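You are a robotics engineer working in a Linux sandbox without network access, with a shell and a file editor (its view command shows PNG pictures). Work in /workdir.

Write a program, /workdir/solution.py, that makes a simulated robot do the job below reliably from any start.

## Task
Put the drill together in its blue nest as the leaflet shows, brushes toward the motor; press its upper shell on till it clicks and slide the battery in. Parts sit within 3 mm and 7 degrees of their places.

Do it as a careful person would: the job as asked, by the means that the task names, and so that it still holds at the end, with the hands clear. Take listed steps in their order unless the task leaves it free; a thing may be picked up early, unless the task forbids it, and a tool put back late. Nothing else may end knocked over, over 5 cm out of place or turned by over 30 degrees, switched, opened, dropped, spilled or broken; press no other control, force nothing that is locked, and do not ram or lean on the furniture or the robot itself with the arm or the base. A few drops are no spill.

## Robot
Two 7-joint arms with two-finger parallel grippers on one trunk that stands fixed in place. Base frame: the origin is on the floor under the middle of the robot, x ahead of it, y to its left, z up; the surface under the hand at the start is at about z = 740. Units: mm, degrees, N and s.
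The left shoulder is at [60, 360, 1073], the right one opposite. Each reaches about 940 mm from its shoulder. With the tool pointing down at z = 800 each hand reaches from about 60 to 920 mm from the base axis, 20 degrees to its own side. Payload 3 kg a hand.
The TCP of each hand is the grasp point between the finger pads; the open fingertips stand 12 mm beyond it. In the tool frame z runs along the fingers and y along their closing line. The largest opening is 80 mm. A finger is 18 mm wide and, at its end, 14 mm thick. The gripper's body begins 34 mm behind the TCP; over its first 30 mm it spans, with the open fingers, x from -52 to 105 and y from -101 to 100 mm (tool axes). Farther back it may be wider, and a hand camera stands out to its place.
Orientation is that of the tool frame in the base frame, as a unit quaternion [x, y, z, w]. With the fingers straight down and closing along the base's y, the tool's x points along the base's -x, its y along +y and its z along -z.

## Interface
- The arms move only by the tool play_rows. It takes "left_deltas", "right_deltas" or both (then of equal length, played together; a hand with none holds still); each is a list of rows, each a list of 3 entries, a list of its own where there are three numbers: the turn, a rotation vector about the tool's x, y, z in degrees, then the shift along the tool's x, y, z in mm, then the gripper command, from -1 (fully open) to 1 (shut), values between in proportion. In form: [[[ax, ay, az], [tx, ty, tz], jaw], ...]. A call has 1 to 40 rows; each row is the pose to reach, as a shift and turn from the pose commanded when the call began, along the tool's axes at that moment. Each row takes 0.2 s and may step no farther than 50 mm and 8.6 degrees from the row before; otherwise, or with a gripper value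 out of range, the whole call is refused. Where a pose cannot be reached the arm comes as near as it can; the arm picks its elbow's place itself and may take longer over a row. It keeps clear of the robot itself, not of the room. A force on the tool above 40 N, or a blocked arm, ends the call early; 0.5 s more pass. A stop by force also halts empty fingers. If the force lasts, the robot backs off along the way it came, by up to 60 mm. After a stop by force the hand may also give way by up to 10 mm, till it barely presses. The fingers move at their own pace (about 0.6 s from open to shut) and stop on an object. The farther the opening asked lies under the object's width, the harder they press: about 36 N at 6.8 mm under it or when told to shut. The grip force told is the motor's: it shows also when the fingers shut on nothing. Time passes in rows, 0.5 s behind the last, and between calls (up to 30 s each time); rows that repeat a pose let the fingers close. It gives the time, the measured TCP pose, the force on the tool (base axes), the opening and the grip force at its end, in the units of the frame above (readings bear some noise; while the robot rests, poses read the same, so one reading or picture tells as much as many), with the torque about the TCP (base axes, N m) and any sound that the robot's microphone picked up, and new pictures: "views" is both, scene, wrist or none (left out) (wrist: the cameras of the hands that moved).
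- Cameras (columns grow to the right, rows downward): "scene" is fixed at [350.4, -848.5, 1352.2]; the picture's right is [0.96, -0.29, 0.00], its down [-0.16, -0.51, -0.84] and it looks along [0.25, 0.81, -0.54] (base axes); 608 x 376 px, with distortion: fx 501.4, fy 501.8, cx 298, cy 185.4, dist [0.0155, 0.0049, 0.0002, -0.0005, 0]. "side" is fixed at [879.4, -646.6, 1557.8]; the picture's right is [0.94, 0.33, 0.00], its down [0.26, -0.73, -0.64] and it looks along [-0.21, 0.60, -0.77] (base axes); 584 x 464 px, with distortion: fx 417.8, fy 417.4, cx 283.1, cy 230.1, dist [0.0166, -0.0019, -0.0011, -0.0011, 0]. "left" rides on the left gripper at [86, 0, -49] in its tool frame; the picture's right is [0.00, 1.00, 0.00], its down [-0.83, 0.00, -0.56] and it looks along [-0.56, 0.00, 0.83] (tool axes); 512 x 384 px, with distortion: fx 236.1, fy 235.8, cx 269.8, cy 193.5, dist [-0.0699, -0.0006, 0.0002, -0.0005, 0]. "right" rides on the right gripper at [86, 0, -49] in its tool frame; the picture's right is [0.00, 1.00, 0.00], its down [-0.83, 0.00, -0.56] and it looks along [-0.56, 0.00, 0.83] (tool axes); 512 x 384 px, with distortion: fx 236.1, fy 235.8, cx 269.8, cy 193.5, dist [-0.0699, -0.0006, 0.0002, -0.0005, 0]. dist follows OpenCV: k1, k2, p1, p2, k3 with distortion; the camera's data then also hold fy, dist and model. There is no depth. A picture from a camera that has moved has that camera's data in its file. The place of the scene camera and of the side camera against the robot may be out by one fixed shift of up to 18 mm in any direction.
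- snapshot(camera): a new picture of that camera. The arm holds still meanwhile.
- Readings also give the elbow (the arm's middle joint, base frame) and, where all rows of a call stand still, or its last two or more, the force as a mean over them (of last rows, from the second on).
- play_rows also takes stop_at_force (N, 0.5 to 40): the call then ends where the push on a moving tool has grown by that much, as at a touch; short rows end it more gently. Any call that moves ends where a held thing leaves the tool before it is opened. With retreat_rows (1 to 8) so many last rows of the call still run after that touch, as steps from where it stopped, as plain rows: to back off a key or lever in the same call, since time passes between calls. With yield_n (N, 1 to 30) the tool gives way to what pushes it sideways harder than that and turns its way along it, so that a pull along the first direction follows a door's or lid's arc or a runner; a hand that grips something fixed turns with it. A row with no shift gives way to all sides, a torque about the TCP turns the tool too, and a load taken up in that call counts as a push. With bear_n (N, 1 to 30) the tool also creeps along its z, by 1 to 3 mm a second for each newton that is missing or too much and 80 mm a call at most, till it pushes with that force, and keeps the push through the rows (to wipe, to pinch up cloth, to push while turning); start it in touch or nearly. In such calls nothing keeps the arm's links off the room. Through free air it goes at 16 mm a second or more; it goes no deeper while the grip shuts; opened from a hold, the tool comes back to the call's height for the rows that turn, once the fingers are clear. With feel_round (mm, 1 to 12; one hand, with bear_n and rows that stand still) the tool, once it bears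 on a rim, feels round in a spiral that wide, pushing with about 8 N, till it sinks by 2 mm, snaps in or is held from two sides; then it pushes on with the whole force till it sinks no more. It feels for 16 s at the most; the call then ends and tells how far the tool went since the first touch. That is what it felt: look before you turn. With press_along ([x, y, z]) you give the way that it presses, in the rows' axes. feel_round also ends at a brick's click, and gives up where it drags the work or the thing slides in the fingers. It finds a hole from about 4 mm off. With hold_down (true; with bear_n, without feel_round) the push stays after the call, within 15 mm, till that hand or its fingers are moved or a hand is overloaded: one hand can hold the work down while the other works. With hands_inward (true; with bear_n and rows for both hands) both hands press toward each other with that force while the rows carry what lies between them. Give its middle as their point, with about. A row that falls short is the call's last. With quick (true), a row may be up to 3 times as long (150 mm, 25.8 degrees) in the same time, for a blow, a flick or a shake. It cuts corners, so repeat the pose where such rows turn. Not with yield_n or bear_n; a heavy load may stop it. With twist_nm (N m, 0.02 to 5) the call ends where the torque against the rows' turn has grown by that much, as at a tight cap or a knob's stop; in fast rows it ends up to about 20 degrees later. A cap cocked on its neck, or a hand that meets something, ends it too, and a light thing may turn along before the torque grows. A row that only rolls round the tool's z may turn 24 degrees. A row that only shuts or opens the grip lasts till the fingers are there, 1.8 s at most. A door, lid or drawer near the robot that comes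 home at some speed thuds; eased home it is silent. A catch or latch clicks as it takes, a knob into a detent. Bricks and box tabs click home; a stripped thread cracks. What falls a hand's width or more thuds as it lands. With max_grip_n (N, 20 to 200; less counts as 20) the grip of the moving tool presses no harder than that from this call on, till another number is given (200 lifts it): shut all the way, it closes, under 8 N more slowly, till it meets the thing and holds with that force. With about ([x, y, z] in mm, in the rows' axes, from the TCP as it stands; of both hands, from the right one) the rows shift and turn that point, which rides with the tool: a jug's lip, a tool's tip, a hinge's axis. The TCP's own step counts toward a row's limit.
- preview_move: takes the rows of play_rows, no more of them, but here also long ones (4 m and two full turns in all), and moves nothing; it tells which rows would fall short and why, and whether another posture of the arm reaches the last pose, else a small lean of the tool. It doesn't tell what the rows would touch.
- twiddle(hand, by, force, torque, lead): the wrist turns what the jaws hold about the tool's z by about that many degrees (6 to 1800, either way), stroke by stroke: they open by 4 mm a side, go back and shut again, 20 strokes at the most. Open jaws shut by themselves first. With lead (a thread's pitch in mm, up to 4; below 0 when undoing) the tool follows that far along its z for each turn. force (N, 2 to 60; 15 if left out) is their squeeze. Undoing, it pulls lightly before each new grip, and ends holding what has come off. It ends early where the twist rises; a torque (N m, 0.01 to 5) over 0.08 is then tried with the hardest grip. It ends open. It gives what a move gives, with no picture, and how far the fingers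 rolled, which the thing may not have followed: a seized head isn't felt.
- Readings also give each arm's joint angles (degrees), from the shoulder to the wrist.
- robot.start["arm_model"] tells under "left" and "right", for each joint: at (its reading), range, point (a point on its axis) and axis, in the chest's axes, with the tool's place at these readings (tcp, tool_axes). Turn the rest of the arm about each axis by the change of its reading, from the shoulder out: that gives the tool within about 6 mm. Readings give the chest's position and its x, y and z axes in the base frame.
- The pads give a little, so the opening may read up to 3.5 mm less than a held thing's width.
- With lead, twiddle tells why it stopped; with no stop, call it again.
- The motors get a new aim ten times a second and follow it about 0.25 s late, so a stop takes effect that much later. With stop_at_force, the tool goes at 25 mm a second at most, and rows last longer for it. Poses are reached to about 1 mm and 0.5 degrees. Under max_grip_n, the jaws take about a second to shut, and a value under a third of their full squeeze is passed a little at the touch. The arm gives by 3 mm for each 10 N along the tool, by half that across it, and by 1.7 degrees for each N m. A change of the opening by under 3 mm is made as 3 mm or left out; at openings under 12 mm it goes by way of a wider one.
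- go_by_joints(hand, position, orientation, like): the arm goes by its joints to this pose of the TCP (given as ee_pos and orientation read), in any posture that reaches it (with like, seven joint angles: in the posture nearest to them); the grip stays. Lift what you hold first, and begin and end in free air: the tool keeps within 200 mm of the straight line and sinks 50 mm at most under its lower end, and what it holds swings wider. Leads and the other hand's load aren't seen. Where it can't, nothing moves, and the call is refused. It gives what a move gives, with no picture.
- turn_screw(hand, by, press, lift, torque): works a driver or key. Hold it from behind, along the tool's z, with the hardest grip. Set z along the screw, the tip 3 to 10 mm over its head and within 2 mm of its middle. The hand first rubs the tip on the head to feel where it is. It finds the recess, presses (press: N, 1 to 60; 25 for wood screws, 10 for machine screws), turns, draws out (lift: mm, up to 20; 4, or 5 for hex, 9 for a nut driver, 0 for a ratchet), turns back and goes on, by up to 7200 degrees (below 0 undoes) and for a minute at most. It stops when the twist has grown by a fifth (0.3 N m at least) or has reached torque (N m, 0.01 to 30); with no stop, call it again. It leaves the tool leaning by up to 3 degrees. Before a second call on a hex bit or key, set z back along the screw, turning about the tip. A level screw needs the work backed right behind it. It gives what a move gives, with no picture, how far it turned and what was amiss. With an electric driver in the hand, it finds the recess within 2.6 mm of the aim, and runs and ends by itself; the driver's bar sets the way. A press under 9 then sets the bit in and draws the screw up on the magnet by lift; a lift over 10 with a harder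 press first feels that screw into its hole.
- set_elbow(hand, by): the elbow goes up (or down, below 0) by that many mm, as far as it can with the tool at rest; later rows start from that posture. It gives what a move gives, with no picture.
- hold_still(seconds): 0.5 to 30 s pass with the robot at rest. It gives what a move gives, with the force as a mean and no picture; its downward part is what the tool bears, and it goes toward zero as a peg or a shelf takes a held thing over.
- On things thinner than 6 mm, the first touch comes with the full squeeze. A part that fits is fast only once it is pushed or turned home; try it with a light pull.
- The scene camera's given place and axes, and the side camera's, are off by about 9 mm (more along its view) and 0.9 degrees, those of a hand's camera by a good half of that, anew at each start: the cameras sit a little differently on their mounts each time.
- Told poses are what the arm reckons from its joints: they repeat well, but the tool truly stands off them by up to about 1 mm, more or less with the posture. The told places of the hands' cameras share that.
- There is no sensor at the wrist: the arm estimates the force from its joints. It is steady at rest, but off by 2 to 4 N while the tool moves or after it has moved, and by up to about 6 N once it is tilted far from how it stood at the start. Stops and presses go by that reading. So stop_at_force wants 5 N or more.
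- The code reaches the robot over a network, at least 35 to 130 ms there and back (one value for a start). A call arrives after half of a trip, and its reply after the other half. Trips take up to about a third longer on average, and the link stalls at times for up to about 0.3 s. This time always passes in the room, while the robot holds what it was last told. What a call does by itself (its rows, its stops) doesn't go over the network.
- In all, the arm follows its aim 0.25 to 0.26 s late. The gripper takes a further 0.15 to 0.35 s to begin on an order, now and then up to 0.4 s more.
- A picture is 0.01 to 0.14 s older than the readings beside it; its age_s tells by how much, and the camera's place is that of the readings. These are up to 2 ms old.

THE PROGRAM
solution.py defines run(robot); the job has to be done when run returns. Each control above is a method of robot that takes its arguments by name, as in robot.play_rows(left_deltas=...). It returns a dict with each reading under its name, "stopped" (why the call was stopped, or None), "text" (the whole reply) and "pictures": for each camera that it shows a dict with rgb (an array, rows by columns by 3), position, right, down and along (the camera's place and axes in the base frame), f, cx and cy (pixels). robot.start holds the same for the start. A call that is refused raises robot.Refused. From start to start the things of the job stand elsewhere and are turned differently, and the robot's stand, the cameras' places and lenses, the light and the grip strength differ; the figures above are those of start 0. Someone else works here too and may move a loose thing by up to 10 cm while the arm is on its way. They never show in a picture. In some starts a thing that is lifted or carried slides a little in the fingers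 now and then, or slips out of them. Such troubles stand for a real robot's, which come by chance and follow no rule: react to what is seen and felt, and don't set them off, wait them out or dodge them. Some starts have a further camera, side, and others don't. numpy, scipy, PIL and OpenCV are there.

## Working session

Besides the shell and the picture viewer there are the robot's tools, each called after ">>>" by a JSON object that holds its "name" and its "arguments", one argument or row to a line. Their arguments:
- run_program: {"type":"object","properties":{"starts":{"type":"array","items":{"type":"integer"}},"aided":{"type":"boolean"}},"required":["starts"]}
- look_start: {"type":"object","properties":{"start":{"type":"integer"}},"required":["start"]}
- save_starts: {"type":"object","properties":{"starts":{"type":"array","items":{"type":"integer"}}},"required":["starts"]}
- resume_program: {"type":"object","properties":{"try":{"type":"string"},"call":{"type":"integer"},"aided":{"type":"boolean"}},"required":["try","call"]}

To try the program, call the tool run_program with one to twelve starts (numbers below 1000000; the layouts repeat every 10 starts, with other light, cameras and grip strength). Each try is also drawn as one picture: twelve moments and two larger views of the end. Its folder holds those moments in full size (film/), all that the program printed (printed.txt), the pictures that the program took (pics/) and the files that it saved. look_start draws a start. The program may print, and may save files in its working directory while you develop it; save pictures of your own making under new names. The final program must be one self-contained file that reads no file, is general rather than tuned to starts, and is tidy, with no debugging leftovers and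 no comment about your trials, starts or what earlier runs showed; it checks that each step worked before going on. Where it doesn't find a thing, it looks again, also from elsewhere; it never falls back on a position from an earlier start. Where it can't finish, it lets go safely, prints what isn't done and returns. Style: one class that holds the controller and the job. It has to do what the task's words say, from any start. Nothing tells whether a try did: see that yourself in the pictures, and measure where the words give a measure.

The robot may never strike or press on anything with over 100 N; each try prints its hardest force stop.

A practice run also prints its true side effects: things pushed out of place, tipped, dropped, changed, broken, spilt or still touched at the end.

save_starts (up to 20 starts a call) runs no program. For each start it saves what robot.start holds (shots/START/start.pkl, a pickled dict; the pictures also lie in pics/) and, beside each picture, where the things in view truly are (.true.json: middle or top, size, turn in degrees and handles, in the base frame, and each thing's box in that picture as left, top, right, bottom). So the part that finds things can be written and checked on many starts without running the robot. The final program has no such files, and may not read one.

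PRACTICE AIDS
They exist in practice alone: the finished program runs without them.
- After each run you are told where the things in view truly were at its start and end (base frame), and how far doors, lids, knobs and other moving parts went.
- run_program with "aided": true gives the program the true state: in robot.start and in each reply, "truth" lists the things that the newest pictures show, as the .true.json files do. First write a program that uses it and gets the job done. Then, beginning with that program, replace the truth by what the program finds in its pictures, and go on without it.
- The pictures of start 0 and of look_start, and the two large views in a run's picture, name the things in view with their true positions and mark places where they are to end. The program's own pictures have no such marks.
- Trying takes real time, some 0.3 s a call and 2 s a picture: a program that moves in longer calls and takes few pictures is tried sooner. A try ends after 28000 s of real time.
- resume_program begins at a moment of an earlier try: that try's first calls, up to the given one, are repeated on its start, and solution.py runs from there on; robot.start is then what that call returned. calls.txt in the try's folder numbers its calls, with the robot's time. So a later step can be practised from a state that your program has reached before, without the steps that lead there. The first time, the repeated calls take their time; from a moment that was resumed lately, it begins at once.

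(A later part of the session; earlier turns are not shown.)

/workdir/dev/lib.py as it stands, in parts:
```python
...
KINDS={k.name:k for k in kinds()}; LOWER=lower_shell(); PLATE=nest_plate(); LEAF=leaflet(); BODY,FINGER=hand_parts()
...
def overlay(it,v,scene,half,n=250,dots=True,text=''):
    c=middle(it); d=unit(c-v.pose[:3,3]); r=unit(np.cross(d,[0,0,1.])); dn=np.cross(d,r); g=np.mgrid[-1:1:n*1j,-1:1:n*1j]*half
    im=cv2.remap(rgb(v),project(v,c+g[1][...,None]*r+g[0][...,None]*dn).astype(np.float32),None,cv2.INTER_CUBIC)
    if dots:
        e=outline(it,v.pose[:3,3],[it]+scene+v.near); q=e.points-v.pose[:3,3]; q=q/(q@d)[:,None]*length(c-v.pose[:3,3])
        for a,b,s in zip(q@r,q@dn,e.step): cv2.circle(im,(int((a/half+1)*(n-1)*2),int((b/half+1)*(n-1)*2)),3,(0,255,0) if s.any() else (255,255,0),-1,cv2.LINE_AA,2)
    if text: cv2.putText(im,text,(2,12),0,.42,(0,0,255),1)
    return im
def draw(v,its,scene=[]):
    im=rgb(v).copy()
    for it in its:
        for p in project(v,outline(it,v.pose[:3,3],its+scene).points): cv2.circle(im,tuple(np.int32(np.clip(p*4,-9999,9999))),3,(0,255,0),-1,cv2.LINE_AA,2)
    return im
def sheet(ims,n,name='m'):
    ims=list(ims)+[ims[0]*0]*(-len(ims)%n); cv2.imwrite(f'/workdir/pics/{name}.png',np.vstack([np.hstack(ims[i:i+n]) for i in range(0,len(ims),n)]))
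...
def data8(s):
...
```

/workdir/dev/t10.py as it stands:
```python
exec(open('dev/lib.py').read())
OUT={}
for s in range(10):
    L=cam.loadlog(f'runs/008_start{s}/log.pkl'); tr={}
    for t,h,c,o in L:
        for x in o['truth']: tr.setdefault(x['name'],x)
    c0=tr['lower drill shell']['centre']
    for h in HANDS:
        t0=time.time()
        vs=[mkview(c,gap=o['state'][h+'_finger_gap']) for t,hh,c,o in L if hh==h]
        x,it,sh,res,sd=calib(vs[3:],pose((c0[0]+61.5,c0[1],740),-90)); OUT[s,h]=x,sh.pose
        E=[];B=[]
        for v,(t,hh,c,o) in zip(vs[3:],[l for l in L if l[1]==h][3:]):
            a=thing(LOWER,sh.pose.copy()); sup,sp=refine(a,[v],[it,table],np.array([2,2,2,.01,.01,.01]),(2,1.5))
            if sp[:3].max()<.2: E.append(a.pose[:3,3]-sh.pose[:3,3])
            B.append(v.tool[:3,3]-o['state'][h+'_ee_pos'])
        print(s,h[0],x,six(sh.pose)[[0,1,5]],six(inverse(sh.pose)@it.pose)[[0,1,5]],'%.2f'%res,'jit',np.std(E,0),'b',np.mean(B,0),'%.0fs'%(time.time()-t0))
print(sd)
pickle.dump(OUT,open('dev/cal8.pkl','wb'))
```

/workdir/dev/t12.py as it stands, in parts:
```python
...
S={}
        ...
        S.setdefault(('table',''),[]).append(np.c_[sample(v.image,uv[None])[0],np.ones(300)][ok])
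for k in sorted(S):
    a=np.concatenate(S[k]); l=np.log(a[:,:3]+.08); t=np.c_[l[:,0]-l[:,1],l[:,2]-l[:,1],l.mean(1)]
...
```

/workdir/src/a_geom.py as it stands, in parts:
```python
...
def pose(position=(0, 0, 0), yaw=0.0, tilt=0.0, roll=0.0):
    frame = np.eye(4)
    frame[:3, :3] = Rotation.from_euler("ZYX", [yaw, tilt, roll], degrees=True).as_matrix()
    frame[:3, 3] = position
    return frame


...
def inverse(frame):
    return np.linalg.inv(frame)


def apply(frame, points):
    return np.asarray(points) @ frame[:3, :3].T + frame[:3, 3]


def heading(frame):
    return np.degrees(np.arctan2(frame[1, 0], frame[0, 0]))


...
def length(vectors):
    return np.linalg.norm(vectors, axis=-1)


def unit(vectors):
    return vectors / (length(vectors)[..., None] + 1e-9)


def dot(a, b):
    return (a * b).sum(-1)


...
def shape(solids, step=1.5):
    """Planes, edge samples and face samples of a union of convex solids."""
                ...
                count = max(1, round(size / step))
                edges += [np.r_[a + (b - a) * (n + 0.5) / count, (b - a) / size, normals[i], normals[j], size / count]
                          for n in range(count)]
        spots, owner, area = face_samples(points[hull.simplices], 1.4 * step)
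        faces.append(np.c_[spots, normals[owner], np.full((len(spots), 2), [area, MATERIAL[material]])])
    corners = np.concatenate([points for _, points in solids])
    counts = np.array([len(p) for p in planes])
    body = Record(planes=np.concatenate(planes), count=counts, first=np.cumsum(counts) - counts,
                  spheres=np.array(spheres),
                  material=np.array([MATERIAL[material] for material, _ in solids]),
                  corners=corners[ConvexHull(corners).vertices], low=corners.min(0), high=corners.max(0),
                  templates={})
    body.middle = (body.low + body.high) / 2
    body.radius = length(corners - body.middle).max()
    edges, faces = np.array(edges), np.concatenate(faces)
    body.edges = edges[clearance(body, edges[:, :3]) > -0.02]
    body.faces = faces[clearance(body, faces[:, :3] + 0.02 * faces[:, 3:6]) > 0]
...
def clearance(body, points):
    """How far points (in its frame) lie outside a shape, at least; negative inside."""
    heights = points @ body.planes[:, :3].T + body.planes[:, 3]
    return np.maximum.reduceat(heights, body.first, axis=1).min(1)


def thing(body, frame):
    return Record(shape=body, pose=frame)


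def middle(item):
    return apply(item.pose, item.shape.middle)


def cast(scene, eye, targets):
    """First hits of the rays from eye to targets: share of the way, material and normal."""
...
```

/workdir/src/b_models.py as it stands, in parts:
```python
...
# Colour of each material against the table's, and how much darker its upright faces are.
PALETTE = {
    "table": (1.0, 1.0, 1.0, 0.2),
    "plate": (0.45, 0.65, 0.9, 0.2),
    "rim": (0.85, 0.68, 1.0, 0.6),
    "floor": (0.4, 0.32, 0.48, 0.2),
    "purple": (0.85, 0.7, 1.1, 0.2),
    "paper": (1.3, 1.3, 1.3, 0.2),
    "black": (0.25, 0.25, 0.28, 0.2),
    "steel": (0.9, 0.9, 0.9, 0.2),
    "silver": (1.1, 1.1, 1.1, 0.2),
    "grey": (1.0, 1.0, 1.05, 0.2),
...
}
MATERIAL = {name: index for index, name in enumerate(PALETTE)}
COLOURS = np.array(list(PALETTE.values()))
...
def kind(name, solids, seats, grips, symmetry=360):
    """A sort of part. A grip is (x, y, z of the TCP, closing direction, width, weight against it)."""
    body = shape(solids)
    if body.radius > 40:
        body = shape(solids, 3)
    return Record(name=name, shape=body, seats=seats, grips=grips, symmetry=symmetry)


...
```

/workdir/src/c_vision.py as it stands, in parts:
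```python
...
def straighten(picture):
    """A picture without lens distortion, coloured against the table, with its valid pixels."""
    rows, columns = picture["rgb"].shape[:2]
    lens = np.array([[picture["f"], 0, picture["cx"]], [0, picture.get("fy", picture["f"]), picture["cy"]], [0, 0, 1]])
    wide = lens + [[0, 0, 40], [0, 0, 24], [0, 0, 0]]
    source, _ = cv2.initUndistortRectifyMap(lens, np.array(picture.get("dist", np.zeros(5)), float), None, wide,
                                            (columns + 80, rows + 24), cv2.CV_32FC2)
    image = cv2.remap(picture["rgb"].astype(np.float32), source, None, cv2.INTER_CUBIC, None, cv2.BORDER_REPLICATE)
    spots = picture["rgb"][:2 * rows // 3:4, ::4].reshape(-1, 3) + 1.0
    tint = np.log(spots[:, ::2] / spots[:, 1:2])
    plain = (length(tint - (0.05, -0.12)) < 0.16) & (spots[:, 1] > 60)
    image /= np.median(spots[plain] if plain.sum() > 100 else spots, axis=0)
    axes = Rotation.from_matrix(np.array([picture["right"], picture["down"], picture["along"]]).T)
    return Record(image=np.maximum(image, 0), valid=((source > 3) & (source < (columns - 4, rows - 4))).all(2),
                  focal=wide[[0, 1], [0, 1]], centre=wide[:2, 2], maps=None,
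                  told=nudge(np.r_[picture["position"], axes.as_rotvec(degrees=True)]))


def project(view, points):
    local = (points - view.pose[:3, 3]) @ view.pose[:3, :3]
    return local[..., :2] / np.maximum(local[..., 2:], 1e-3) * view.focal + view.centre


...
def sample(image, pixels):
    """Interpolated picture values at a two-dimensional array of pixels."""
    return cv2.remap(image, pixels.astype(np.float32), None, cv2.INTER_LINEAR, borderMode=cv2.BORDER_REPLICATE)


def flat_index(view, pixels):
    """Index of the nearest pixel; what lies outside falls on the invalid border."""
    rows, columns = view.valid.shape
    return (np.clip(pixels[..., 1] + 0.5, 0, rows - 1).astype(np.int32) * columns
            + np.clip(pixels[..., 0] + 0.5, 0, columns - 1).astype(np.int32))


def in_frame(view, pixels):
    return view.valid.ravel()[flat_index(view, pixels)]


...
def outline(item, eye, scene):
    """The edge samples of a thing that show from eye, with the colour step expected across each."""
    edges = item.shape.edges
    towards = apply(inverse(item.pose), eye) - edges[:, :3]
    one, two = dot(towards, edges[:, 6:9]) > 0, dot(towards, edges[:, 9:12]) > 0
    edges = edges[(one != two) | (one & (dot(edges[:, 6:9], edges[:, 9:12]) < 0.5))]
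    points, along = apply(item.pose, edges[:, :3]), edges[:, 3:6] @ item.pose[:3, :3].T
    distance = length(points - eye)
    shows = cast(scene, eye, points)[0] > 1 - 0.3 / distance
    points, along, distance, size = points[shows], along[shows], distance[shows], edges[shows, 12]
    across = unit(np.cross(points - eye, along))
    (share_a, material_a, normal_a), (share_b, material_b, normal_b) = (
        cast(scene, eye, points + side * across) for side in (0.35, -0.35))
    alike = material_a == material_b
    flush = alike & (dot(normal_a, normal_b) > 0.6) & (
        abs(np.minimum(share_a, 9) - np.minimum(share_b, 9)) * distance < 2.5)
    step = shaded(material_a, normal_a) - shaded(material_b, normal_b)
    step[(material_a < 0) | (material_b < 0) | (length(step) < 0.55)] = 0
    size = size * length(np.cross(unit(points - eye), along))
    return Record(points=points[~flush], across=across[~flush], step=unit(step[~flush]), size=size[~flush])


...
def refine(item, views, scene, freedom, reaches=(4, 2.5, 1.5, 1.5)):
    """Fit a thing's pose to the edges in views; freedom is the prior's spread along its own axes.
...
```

```bash
cd /workdir; cat > dev/t13.py <<'E'
exec(open('dev/lib.py').read())
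for s in (0,4,5):
    vs,parts,nest,leaf=data8(s); out=[]
    for v in vs:
        P=np.c_[np.random.uniform((380,-420),(810,230),(300,2)),np.full(300,740.)]; uv=project(v,P); ok=in_frame(v,uv)&(cast(parts+nest+v.near+[table],v.pose[:3,3],P)[1]==0)
        l=np.log(sample(v.image,uv[None])[0][ok]+.08); out.append([np.median(l[:,2]-l[:,1]),np.std(l[:,2]-l[:,1]),np.median(l)])
    print(np.array(out).T)
v=vs[4]; P=np.c_[np.random.uniform((380,-420),(810,230),(3000,2)),np.full(3000,740.)]; uv=project(v,P); ok=in_frame(v,uv)&(cast(parts+nest+v.near+[table],v.pose[:3,3],P)[1]==0)
im=draw(v,parts+nest+v.near)
for p in uv[ok]: cv2.circle(im,tuple(np.int32(p)),1,(0,0,255),-1)
lf=thing(LEAF,pose((leaf['centre'][0],leaf['centre'][1],740),leaf['yaw']+90)@pose((-96.5,0,0)))
sheet([im,draw(vs[3],[lf]),draw(vs[9],[lf]),draw(vs[10],[lf])],2)
E
python3 dev/t13.py
```

```text
[[-0.01  0.01  0.01  0.06  0.    0.   -0.   -0.    0.02  0.35  0.03  0.  ]
 [ 0.01  0.01  0.01  0.1   0.01  0.02  0.03  0.16  0.01  0.16  0.06  0.02]
 [ 0.08  0.13  0.15 -0.3   0.06  0.06  0.21  0.21  0.41 -1.17  0.23  0.11]]
[[ 0.   -0.    0.3   0.01  0.01  0.    0.   -0.01  0.02  0.21  0.   -0.  ]
 [ 0.02  0.02  0.14  0.01  0.01  0.02  0.03  0.01  0.    0.1   0.08  0.02]
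 [ 0.08  0.14 -0.35  0.22  0.09  0.07  0.13  0.23  0.39 -0.32  0.03  0.11]]
[[-0.    0.01 -0.01  0.1   0.   -0.    0.01  0.    0.    0.25  0.02  0.  ]
 [ 0.02  0.02  0.01  0.1   0.01  0.01  0.09  0.01  0.01  0.13  0.06  0.02]
 [ 0.1   0.18  0.17 -0.04  0.12  0.07  0.13  0.33  0.4  -0.05  0.3   0.09]]
```

View /workdir/pics/m.png

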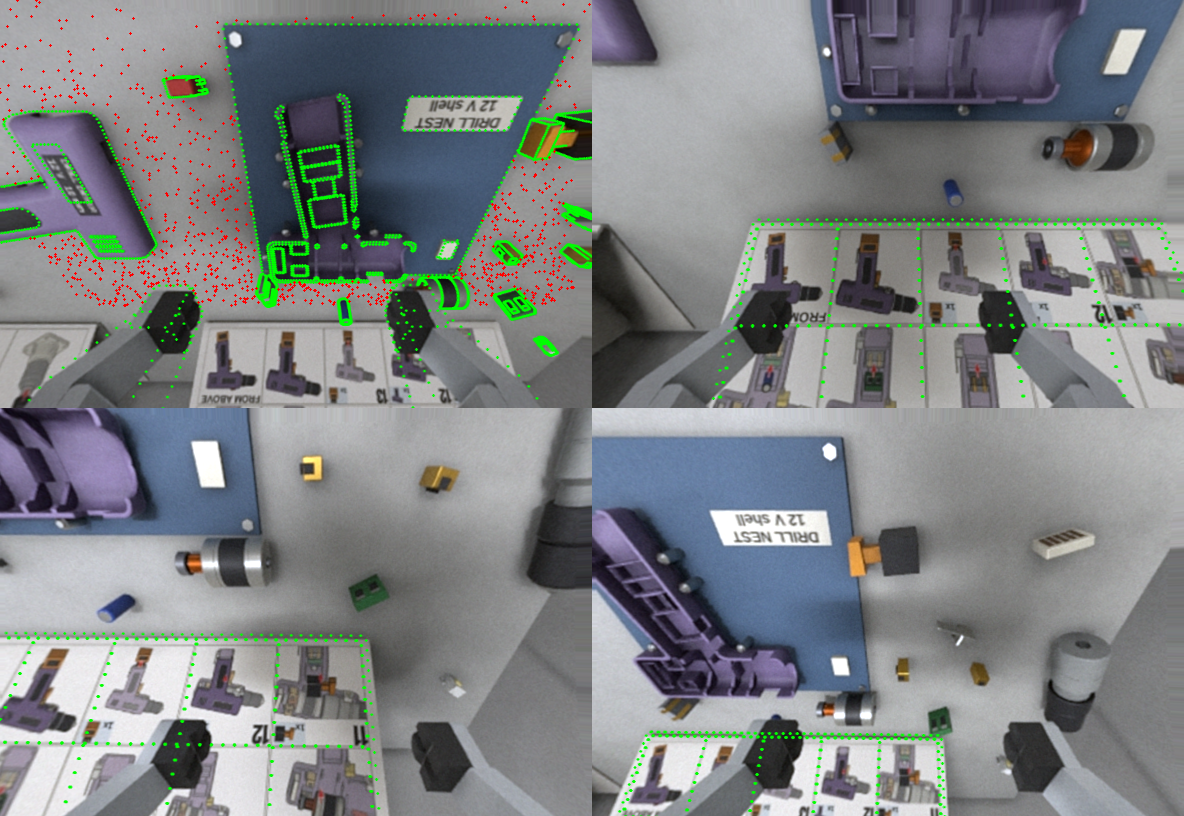

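```bash
cd /workdir; python3 - <<'E'
s=open('/workdir/src/c_vision.py').read()
s=s.replace('''    plain = (length(tint - (0.05, -0.12)) < 0.16) & (spots[:, 1] > 60)
    image /= np.median(spots[plain] if plain.sum() > 100 else spots, axis=0)
''','''    usual, level = np.array([0.03, -0.1]), 150
    for radius in (0.15, 0.08, 0.05):
        plain = (length(tint - usual) < radius) & (spots[:, 1] > 70)
        if plain.sum() > 200:
            usual, level = np.median(tint[plain], axis=0), np.percentile(spots[plain, 1], 70)
    image /= level * np.exp([usual[0], 0, usual[1]])
    valid = np.pad(((source > 3) & (source < (columns - 4, rows - 4))).all(2)[1:-1, 1:-1], 1)
''').replace("valid=((source > 3) & (source < (columns - 4, rows - 4))).all(2),\n                  focal","valid=valid, focal")
open('/workdir/src/c_vision.py','w').write(s)
s=open('/workdir/dev/t12.py').read()
s=s[:s.index('for k in sorted(S)')]+'''
Z={}
for k in S: Z.setdefault(k[0],[]).extend(S[k])
for k in PALETTE:
    if k not in Z: continue
    a=np.concatenate(Z[k]); l=np.log(a[:,:3]+.08); t=np.c_[l[:,0]-l[:,1],l[:,2]-l[:,1],l.mean(1)]
    q=np.percentile(t,[10,50,90],axis=0); up=a[:,3]>.7; d=unit(q[1,:2]); al=t[:,:2]@d; ac=t[:,:2]@[-d[1],d[0]]
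    print(k,len(a),'top',np.median(a[up,:3],0) if up.any() else '','side',np.median(a[~up,:3],0) if (~up).any() else '','tint',q[1],'lum',q[::2,2],'along',np.percentile(al,[5,50,95]),'across',np.percentile(ac,[5,95]))
'''
open('/workdir/dev/t12.py','w').write(s)
E
export OMP_NUM_THREADS=1 OPENBLAS_NUM_THREADS=1; python3 dev/t10.py | tail -4;  python3 dev/t12.py
```

```text
8 l [ 2.94 -1.82 -1.12 -0.31  0.38  0.23] [699.51 -82.74 -89.95] [ 0.13  0.06 -0.04] 0.39 jit [0.14 0.05 0.12] b [ 0.51  1.01 -0.09] 2s
9 r [ 4.06  3.18 11.57 -0.09  0.16 -0.4 ] [698.37 -84.   -89.98] [ 0.26 -0.15 -0.08] 0.30 jit [0.05 0.14 0.17] b [-0.57 -0.14  0.16] 2s
9 l [-0.13 -3.88 -6.17 -0.6   0.2   0.  ] [699.51 -85.37 -89.95] [ 0.13  0.15 -0.08] 0.52 jit [0.09 0.16 0.39] b [ 0.56 -1.32 -0.11] 2s
[0.04 0.04 0.03 0.01 0.01 0.01 0.03 0.02 0.01 0.01 0.01 0.02 0.04 0.03 0.01 0.01 0.01 0.02]
table 8451 top [0.94 0.94 0.94] side  tint [-0.    0.    0.02] lum [-0.19  0.15] along [-0.02  0.    0.02] across [-0.02  0.02]
plate 552 top [0.4  0.5  0.65] side [0.33 0.42 0.53] tint [-0.18  0.22 -0.53] lum [-0.85 -0.21] along [0.19 0.28 0.32] across [-0.04  0.03]
rim 428 top [0.58 0.52 0.71] side [0.28 0.25 0.35] tint [ 0.1   0.27 -0.88] lum [-1.38 -0.3 ] along [0.2  0.29 0.38] across [-0.05  0.06]
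floor 540 top [0.5  0.45 0.6 ] side [0.16 0.2  0.26] tint [ 0.1   0.25 -0.52] lum [-1.17 -0.12] along [0.19 0.27 0.34] across [-0.03  0.03]
purple 318 top [0.74 0.66 0.87] side [0.48 0.43 0.56] tint [ 0.11  0.26 -0.25] lum [-0.62 -0.01] along [0.14 0.28 0.31] across [-0.02  0.02]
paper 193 top [1.1  1.12 1.09] side [1.18 1.19 1.15] tint [ 0.   -0.03  0.19] lum [-0.18  0.45] along [-0.06  0.03  0.06] across [-0.03  0.02]
black 1867 top [0.31 0.3  0.3 ] side [0.21 0.21 0.2 ] tint [ 0.01  0.02 -1.08] lum [-1.4  -0.56] along [-0.22  0.01  0.06] across [-0.19  0.05]
steel 1162 top [0.76 0.77 0.78] side [0.51 0.52 0.5 ] tint [-0.01 -0.   -0.33] lum [-0.72  0.06] along [-0.05  0.01  0.04] across [-0.1   0.06]
silver 285 top [0.74 0.73 0.71] side [0.56 0.55 0.54] tint [ 0.   -0.02 -0.34] lum [-0.59  0.01] along [-0.03  0.02  0.05] across [-0.02  0.02]
grey 300 top [0.82 0.82 0.85] side [0.47 0.46 0.48] tint [-0.01  0.03 -0.49] lum [-0.94 -0.07] along [-0.07  0.03  0.06] across [-0.03  0.02]
white 270 top [1.23 1.25 1.29] side [0.7  0.69 0.66] tint [-0.    0.   -0.02] lum [-0.5   0.38] along [-0.03  0.    0.04] across [-0.05  0.07]
cream 285 top [1.12 1.1  1.05] side [0.66 0.64 0.6 ] tint [ 0.02 -0.06 -0.06] lum [-0.52  0.33] along [0.01 0.06 0.11] across [-0.02  0.02]
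brown 135 top  side [0.35 0.3  0.24] tint [ 0.12 -0.16 -0.99] lum [-1.29 -0.63] along [0.1 0.2 0.3] across [-0.03  0.04]
lens 67 top  side [0.95 0.91 0.7 ] tint [ 0.04 -0.29 -0.09] lum [-0.56  0.12] along [0.13 0.29 0.45] across [-0.01  0.01]
yellow 353 top [1.14 0.99 0.35] side [0.65 0.55 0.2 ] tint [ 0.15 -0.82 -0.53] lum [-0.89 -0.04] along [0.32 0.84 1.18] across [-0.07  0.04]
brass 590 top [0.81 0.65 0.34] side [0.6  0.48 0.22] tint [ 0.2  -0.59 -0.66] lum [-0.99 -0.28] along [0.28 0.62 0.83] across [-0.06  0.04]
gold 244 top [0.83 0.69 0.37] side [0.64 0.51 0.28] tint [ 0.19 -0.53 -0.53] lum [-0.74 -0.1 ] along [0.28 0.56 0.74] across [-0.04  0.04]
orange 588 top [1.13 0.79 0.34] side [0.7  0.48 0.21] tint [ 0.34 -0.66 -0.49] lum [-0.95 -0.07] along [0.26 0.75 1.  ] across [-0.1   0.07]
copper 138 top [0.67 0.33 0.13] side [0.5  0.28 0.11] tint [ 0.57 -0.68 -0.97] lum [-1.32 -0.43] along [0.29 0.9  1.16] across [-0.11  0.1 ]
red 300 top [0.99 0.31 0.28] side [0.52 0.19 0.17] tint [ 0.9  -0.07 -0.9 ] lum [-1.28 -0.5 ] along [0.4  0.9  1.12] across [-0.07  0.05]
green 285 top [0.33 0.6  0.4 ] side [0.22 0.34 0.23] tint [-0.39 -0.31 -0.91] lum [-1.29 -0.48] along [0.19 0.5  0.71] across [-0.04  0.06]
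blue 306 top [0.44 0.52 0.79] side [0.23 0.29 0.51] tint [-0.16  0.46 -0.89] lum [-1.19 -0.47] along [0.19 0.49 0.69] across [-0.05  0.09]
```

```bash
cd /workdir; python3 - <<'E'
import re
s=open('/workdir/src/b_models.py').read()
i=s.index('PALETTE = {');j=s.index('MATERIAL =')
s=s[:i]+'''PALETTE = {
    "table": (0.94, 0.94, 0.94, 0.2), "paper": (1.12, 1.12, 1.1, 0.1), "plate": (0.4, 0.5, 0.65, 0.2),
    "rim": (0.62, 0.55, 0.76, 0.6), "floor": (0.3, 0.26, 0.36, 0.2), "purple": (0.74, 0.66, 0.88, 0.35),
    "black": (0.3, 0.3, 0.3, 0.3), "steel": (0.78, 0.78, 0.78, 0.33), "grey": (0.8, 0.8, 0.83, 0.4),
    "white": (1.2, 1.2, 1.2, 0.4), "cream": (1.1, 1.08, 1.02, 0.4), "brown": (0.4, 0.34, 0.27, 0.2),
    "lens": (1.05, 1.0, 0.75, 0.2), "yellow": (1.1, 0.95, 0.34, 0.4), "brass": (0.8, 0.64, 0.31, 0.25),
    "gold": (0.83, 0.68, 0.37, 0.25), "orange": (1.1, 0.76, 0.33, 0.35), "copper": (0.67, 0.34, 0.14, 0.25),
    "red": (0.95, 0.31, 0.28, 0.4), "green": (0.34, 0.58, 0.39, 0.4), "blue": (0.38, 0.47, 0.78, 0.35),
}
'''+s[j:]
s=s.replace('"silver"','"steel"')
open('/workdir/src/b_models.py','w').write(s)
s=open('/workdir/src/c_vision.py').read()
s=s.replace("(length(step) < 0.55)","(length(step) < 0.45)")
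open('/workdir/src/c_vision.py','w').write(s)
E
cat > src/d_search.py <<'E'

# ---------------------------------------------------------------- searching

def tints(colours):
    """Red and blue against green, and brightness, all as logarithms."""
    logs = np.log(colours + 0.08)
    return np.stack([logs[..., 0] - logs[..., 1], logs[..., 2] - logs[..., 1], logs.mean(-1)], -1)


def likeness(features, material):
    """How usual tints are for a material: its hue is steady, its depth and brightness less so."""
    usual = tints(COLOURS[material, :3] * (1 - COLOURS[material, 3] / 2))
    depth, hue = length(usual[:2]), np.arctan2(usual[1], usual[0])
    spread = np.array([0.035 + 0.28 * depth, 0.03 + 0.03 * depth, 0.38 if material else 0.2])
    scaled = (features - usual.astype(np.float32)) @ (pose(yaw=np.degrees(hue))[:3, :3] / spread).astype(np.float32)
    return np.exp(-0.5 * dot(scaled, scaled)) / spread.prod()


def cover(view, items):
    """The pixels that the things hide."""
    mask = np.zeros(view.valid.shape, np.uint8)
    for item in items:
        for points in item.shape.solids:
            pixels = np.clip(project(view, apply(item.pose, points)), -5000, 5000)
            cv2.fillConvexPoly(mask, cv2.convexHull(pixels.astype(np.int32)), 1)
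    return cv2.dilate(mask, np.ones((5, 5), np.uint8)) > 0


def evidence(view):
    """Maps of a picture: tints, what speaks for the background, and edges as doubled-angle numbers."""
    if view.maps is None:
        smooth = cv2.GaussianBlur(view.image, None, 0.7)
        features = tints(smooth)
        level = cv2.medianBlur(np.clip(features[::4, ::4, 2] * 100 + 150, 100, 180).astype(np.uint8), 15)
        features[..., 2] -= cv2.resize((level.astype(np.float32) - 150) / 100, view.valid.shape[::-1])
        table = likeness(features, MATERIAL["table"])
        dx, dy = (cv2.Sobel(np.log(smooth + 0.25), cv2.CV_32F, a, 1 - a, scale=1 / 8) for a in (1, 0))
        doubled = ((dx + 1j * dy) ** 2).sum(2)
        size = np.sqrt(abs(doubled))
        edges = doubled / (size ** 2 + 1e-9) * np.clip((size - 0.015) / 0.05, 0, 1)
        busy = cv2.blur(np.maximum(abs(edges), table < 1).astype(np.float32), (13, 13)) > 0.12
        view.maps = Record(features=features, edges=edges.astype(np.complex64), busy=busy, table=table,
                           ground=0.85 * table + 0.05 * likeness(features, MATERIAL["plate"]) + 0.2)
    return view.maps


def template(body, towards):
    """Some edge and face samples of a shape that show from a direction in its frame.

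    Rows hold point, edge direction, weight and material (below zero for an edge).
    """
    key = tuple(np.round(5 * unit(towards)))
    if key not in body.templates:
        way = unit(np.array(key))
        item, eye = thing(body, np.eye(4)), body.middle + way * (150 + 2 * body.radius)
        edge = outline(item, eye, [item])
        faces = body.faces[body.faces[:, 3:6] @ way > 0.15]
        faces = faces[::1 + len(faces) // 300]
        faces = faces[cast([item], eye, faces[:, :3])[0] > 0.9999]
        area = (body.faces[:, 6] * np.maximum(body.faces[:, 3:6] @ way, 0)).sum()
        lines = np.c_[edge.points, np.cross(edge.across, way), edge.size, -np.ones(len(edge.size))]
        patches = np.c_[faces[:, :6], faces[:, 6] * (faces[:, 3:6] @ way), faces[:, 7]]
        picks = []
        for rows, count, total in ((lines, 80, 0.6), (patches, 50, 0.4 * (area > 0))):
            chosen = rows[np.searchsorted(np.cumsum(rows[:, 6]), (np.arange(count) + 0.5) / count * rows[:, 6].sum())]
            chosen[:, 6] = total / count
            picks.append(chosen)
        body.templates[key] = np.concatenate(picks)
    return body.templates[key]


def layers(view, body, blur, hidden):
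    """Flat maps for scoring a shape: its edges, and for each of its materials the odds of the colour."""
    maps, free = evidence(view), view.valid & ~cover(view, hidden + view.near)
    edges = maps.edges * free
    edges = sum(cv2.GaussianBlur(part, None, blur) * way for part, way in ((edges.real, 1), (edges.imag, 1j)))
    odds = {material: (np.log((0.9 * likeness(maps.features, material) + 0.03 * maps.table + 0.2) / maps.ground)
                       * free / 5).ravel() for material in set(body.material)}
    return Record(view=view, edges=edges.ravel() * np.hypot(1, blur / 1.2), odds=odds, free=free)


def scores(layer, body, centres, turns):
    """How well a shape fits the picture, for each place of its middle and each turn."""
    view = layer.view
    eye, axes = view.pose[:3, 3], view.pose[:3, :3]
    rows = np.array([template(body, (eye - centres.mean(0)) @ turn) for turn in turns])
    spots = ((rows[..., :3] - body.middle) @ turns.transpose(0, 2, 1) @ axes).astype(np.float32)
    local = ((centres - eye) @ axes).astype(np.float32)[:, None, None] + spots
    index = flat_index(view, local[..., :2] / np.maximum(local[..., 2:], 1) * view.focal + view.centre)
    mean, along = local.mean(0), rows[..., 3:6] @ turns.transpose(0, 2, 1) @ axes
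    tangent = unit(along[..., :2] * mean[..., 2:] - mean[..., :2] * along[..., 2:])
    values = -(layer.edges[index] * (tangent[..., 0] - 1j * tangent[..., 1]) ** 2).real
    for material, odds in layer.odds.items():
        mine = rows[..., 7] == material
        values[:, mine] = odds[index[:, mine]]
    return dot(values, rows[..., 6])


def best_layers(maps, point, count=3):
    """The layers that show a point best."""
    seen = [layer for layer in maps if layer.free.ravel()[flat_index(layer.view, project(layer.view, point))]]
    return sorted(seen, key=lambda layer: length(layer.view.pose[:3, 3] - point))[:count]


def search(body, views, centres, turns, hidden, pitch=4.0, keep=4):
    """The best poses of a shape among places of its middle and turns, as (score, pose) pairs."""
    blur = pitch / 2.5 * 240 / np.array([length(centres - v.pose[:3, 3]).min() + 40 for v in views])
    maps = [layers(view, body, max(sigma, 0.5), hidden) for view, sigma in zip(views, blur)]
    index = [flat_index(view, project(view, centres)) for view in views]
    seen = sum(layer.free.ravel()[i].astype(int) for layer, i in zip(maps, index))
    busy = sum((layer.free & layer.view.maps.busy).ravel()[i].astype(int) for layer, i in zip(maps, index))
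    centres = centres[(busy > 0) & (busy >= 0.7 * seen)]
    tiles, found = np.unique(centres // (12 * pitch), axis=0, return_inverse=True)[1].ravel(), []
    for tile in set(tiles):
        places = centres[tiles == tile]
        chosen = best_layers(maps, places.mean(0))
        if chosen:
            total = sum(scores(layer, body, places, turns) for layer in chosen) / len(chosen)
            found += [(total[i, j], places[i], turns[j]) for i, j in zip(*np.nonzero(total > 0.7 * total.max()))]
    results = []
    for score, place, turn in sorted(found, key=lambda entry: -entry[0]):
        if len(results) < keep and all(length(place - other) > 3 * pitch or np.trace(turn.T @ frame[:3, :3]) < 2.5
                                       for _, frame, other in results):
            frame = np.eye(4)
            frame[:3, :3], frame[:3, 3] = turn, place - turn @ body.middle
            results.append((score, frame, place))
    return [entry[:2] for entry in results]


def grid(centre, reach, pitch):
    """Points on a level grid about a centre."""
    x, y = (np.arange(-(r // pitch), r // pitch + 1) * pitch for r in np.broadcast_to(reach, 2))
    return centre + np.array([(a, b, 0) for a in x for b in y])


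def yawed(frame, angles):
    return np.array([pose(yaw=angle)[:3, :3] @ frame[:3, :3] for angle in angles])


def identify(body, views, centres, turns, scene, hidden, keep=4):
    """Search coarsely, then finely, then fit; the best thing with its score, or None."""
    sharp, best = None, None
    for _, frame in search(body, views, centres, turns, hidden, keep=keep):
        sharp = sharp or [layers(view, body, 0.5, hidden) for view in views]
        item = thing(body, frame)
        chosen = best_layers(sharp, middle(item))
        if not chosen:
            continue
        places, fine = grid(middle(item), 4, 1), yawed(frame, np.arange(-10, 11, 2.5))
        total = sum(scores(layer, body, places, fine) for layer in chosen)
        i, j = np.unravel_index(total.argmax(), total.shape)
        frame[:3, :3], frame[:3, 3] = fine[j], places[i] - fine[j] @ body.middle
        up = abs(frame[2, :3])
        item.support, _ = refine(item, [layer.view for layer in chosen], scene, np.r_[2 - 1.7 * up, 5 * up], (2.5, 1.5))
        item.score = np.mean([scores(layer, body, middle(item)[None], item.pose[None, :3, :3]) for layer in chosen])
        if best is None or item.score > best.score:
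            best = item
    return best

E
sed -i 's/spheres=np.array(spheres),/spheres=np.array(spheres), solids=[points for _, points in solids],/' src/a_geom.py
cat > dev/t14.py <<'E'
exec(open('dev/lib.py').read())
ORDER=['upper shell','battery','gear unit','motor','trigger switch','control board','capacitor','speed slide','terminal block','dust filter','reversing lever','brush holder','brush holder','work light','belt clip']
for s in map(int,sys.argv[1:]):
    vs,parts,nest,leaf=data8(s); t0=time.time()
    lf=thing(LEAF,pose((leaf['centre'][0],leaf['centre'][1],740),leaf['yaw']+90)@pose((-96.5,0,0)))
    found=[]; out=[]
    for name in ORDER:
        k=KINDS[name]; G=grid(np.array([655,nest[0].pose[1,3],740+k.shape.middle[2]]),(305,400),4)
        for it in found+nest+[lf]:
            q=apply(inverse(it.pose),G); q[:,2]=min(it.shape.middle[2],8); near=length(q-it.shape.middle)<it.shape.radius+10; near[near]=clearance(it.shape,q[near])<3; G=G[~near]
        it=identify(k.shape,vs,G,yawed(np.eye(4),np.arange(0,k.symmetry,15)),nest+[table],found+[lf,nest[0]])
        tr=min([p for p in parts if p.kind is k],key=lambda p:length(middle(p)-middle(it))); e=length(middle(tr)-middle(it)); a=(heading(it.pose)-heading(tr.pose)+k.symmetry/2)%k.symmetry-k.symmetry/2
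        out.append(f"{name[:5]} {it.score:.2f}/{it.support:.2f}"+(f" !!{e:.0f}mm {a:.0f}d" if e>2.5 or (abs(a)>5 and k.symmetry>20) else '')); found.append(it)
    print(s,'%.0fs'%(time.time()-t0),' '.join(out),flush=True)
E
export OMP_NUM_THREADS=1 OPENBLAS_NUM_THREADS=1; python3 dev/t14.py 0 1 2 3 4 > /tmp/a.txt 2>&1 & python3 dev/t14.py 5 6 7 8 9; wait; cat /tmp/a.txt
```

```text
5 112s upper 0.89/0.57 batte 0.61/0.52 gear  0.48/0.51 motor 0.53/0.66 trigg 0.64/0.58 contr 0.92/0.83 capac 0.80/0.57 speed 0.81/0.72 termi 0.55/0.57 dust  0.60/0.58 rever 0.83/0.55 brush 0.90/0.69 brush 0.78/0.53 work  0.28/0.31 !!209mm -55d belt  0.43/0.40 !!337mm 110d
6 91s upper 0.85/0.58 batte 0.63/0.62 gear  0.41/0.56 motor 0.50/0.60 trigg 0.70/0.61 contr 0.78/0.53 capac 0.90/0.67 speed 0.78/0.61 termi 0.59/0.64 dust  0.67/0.67 rever 0.73/0.44 brush 0.84/0.80 brush 0.69/0.74 work  0.35/0.39 !!1mm -6d belt  0.33/0.46
7 96s upper 0.78/0.75 batte 0.74/0.72 gear  0.46/0.49 motor 0.53/0.55 trigg 0.61/0.45 contr 0.83/0.63 capac 0.76/0.53 speed 0.77/0.46 !!1mm 176d termi 0.53/0.47 dust  0.59/0.58 rever 0.76/0.52 brush 0.87/0.68 brush 0.81/0.74 work  0.33/0.54 belt  0.29/0.38
8 90s upper 0.93/0.59 batte 0.80/0.58 gear  0.49/0.59 motor 0.43/0.57 trigg 0.56/0.52 contr 0.84/0.69 capac 0.84/0.50 speed 0.81/0.48 !!2mm 177d termi 0.64/0.50 dust  0.61/0.59 rever 0.80/0.44 brush 0.87/0.67 brush 0.85/0.72 work  0.37/0.57 belt  0.38/0.24 !!155mm -152d
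9 105s upper 0.65/0.70 batte 0.88/0.78 gear  0.38/0.45 motor 0.42/0.51 trigg 0.68/0.52 contr 0.97/0.93 capac 0.88/0.66 speed 0.79/0.57 termi 0.46/0.47 dust  0.71/0.56 !!3mm -1d rever 0.78/0.46 brush 0.82/0.64 brush 0.65/0.45 work  0.29/0.37 belt  0.36/0.38 !!364mm -37d
0 114s upper 0.86/0.69 batte 0.83/0.63 gear  0.50/0.42 motor 0.47/0.53 trigg 0.73/0.39 contr 0.87/0.70 capac 0.67/0.44 speed 0.82/0.59 termi 0.57/0.64 dust  0.54/0.56 rever 0.71/0.47 brush 0.81/0.67 brush 0.66/0.50 !!1mm -5d work  0.35/0.46 belt  0.40/0.42 !!395mm -14d
1 94s upper 0.94/0.66 batte 0.78/0.68 gear  0.48/0.53 motor 0.40/0.66 trigg 0.80/0.62 contr 0.96/0.87 capac 0.80/0.64 speed 0.80/0.78 termi 0.55/0.62 dust  0.64/0.66 rever 0.75/0.52 brush 0.87/0.81 brush 0.82/0.73 work  0.38/0.54 !!383mm 150d belt  0.26/0.12 !!547mm -136d
2 95s upper 0.86/0.68 batte 0.80/0.68 gear  0.43/0.61 motor 0.49/0.66 trigg 0.74/0.63 contr 0.73/0.67 capac 0.84/0.71 speed 0.77/0.63 !!3mm -1d termi 0.64/0.73 dust  0.66/0.72 rever 0.79/0.53 brush 0.90/0.78 brush 0.79/0.69 work  0.22/0.21 !!272mm -106d belt  0.29/0.17 !!114mm 113d
3 87s upper 0.88/0.60 batte 0.70/0.59 gear  0.50/0.48 motor 0.41/0.50 trigg 0.86/0.60 contr 0.89/0.75 capac 0.86/0.75 speed 0.78/0.73 termi 0.54/0.53 dust  0.65/0.78 rever 0.64/0.38 brush 0.88/0.77 brush 0.77/0.65 work  0.15/0.27 !!484mm 77d belt  0.38/0.40 !!214mm 128d
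4 92s upper 0.82/0.61 batte 0.66/0.63 gear  0.41/0.55 motor 0.53/0.67 trigg 0.70/0.54 contr 0.89/0.81 capac 0.83/0.61 speed 0.84/0.73 termi 0.57/0.66 dust  0.65/0.60 rever 0.81/0.56 brush 0.87/0.73 brush 0.71/0.71 work  0.24/0.11 !!657mm -14d belt  0.36/0.41
```

```bash
cd /workdir; cat > dev/t15.py <<'E'
exec(open('dev/lib.py').read())
ims=[]
for s in (0,1,2,3,4,5,8,9):
    vs,parts,nest,leaf=data8(s)
    lf=thing(LEAF,pose((leaf['centre'][0],leaf['centre'][1],740),leaf['yaw']+90)@pose((-96.5,0,0)))
    for name in ('work light','belt clip'):
        p=[p for p in parts if p.kind.name==name][0]
        sharp=[layers(v,p.shape,.5,[lf]) for v in vs]; ch=best_layers(sharp,middle(p)); refine(p,[l.view for l in ch],[table],np.array([1,1,.3,0,0,2]))
        for l in (ch+ch)[:2]:
            sc=scores(l,p.shape,middle(p)[None],p.pose[None,:3,:3])[0,0]
            ims.append(overlay(p,l.view,[table],30,180,0,f"{s} {sc:.2f} d{length(l.view.pose[:3,3]-middle(p)):.0f} n{len(ch)}"))
            v=Record(**vars(l.view)); v.image=np.dstack([abs(v.maps.edges)*1.6,v.maps.busy*.4,v.maps.busy*.4]); ims.append(overlay(p,v,[table],30,180,0))
sheet(ims,8)
E
python3 dev/t15.py
```

```text
(no output)
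```

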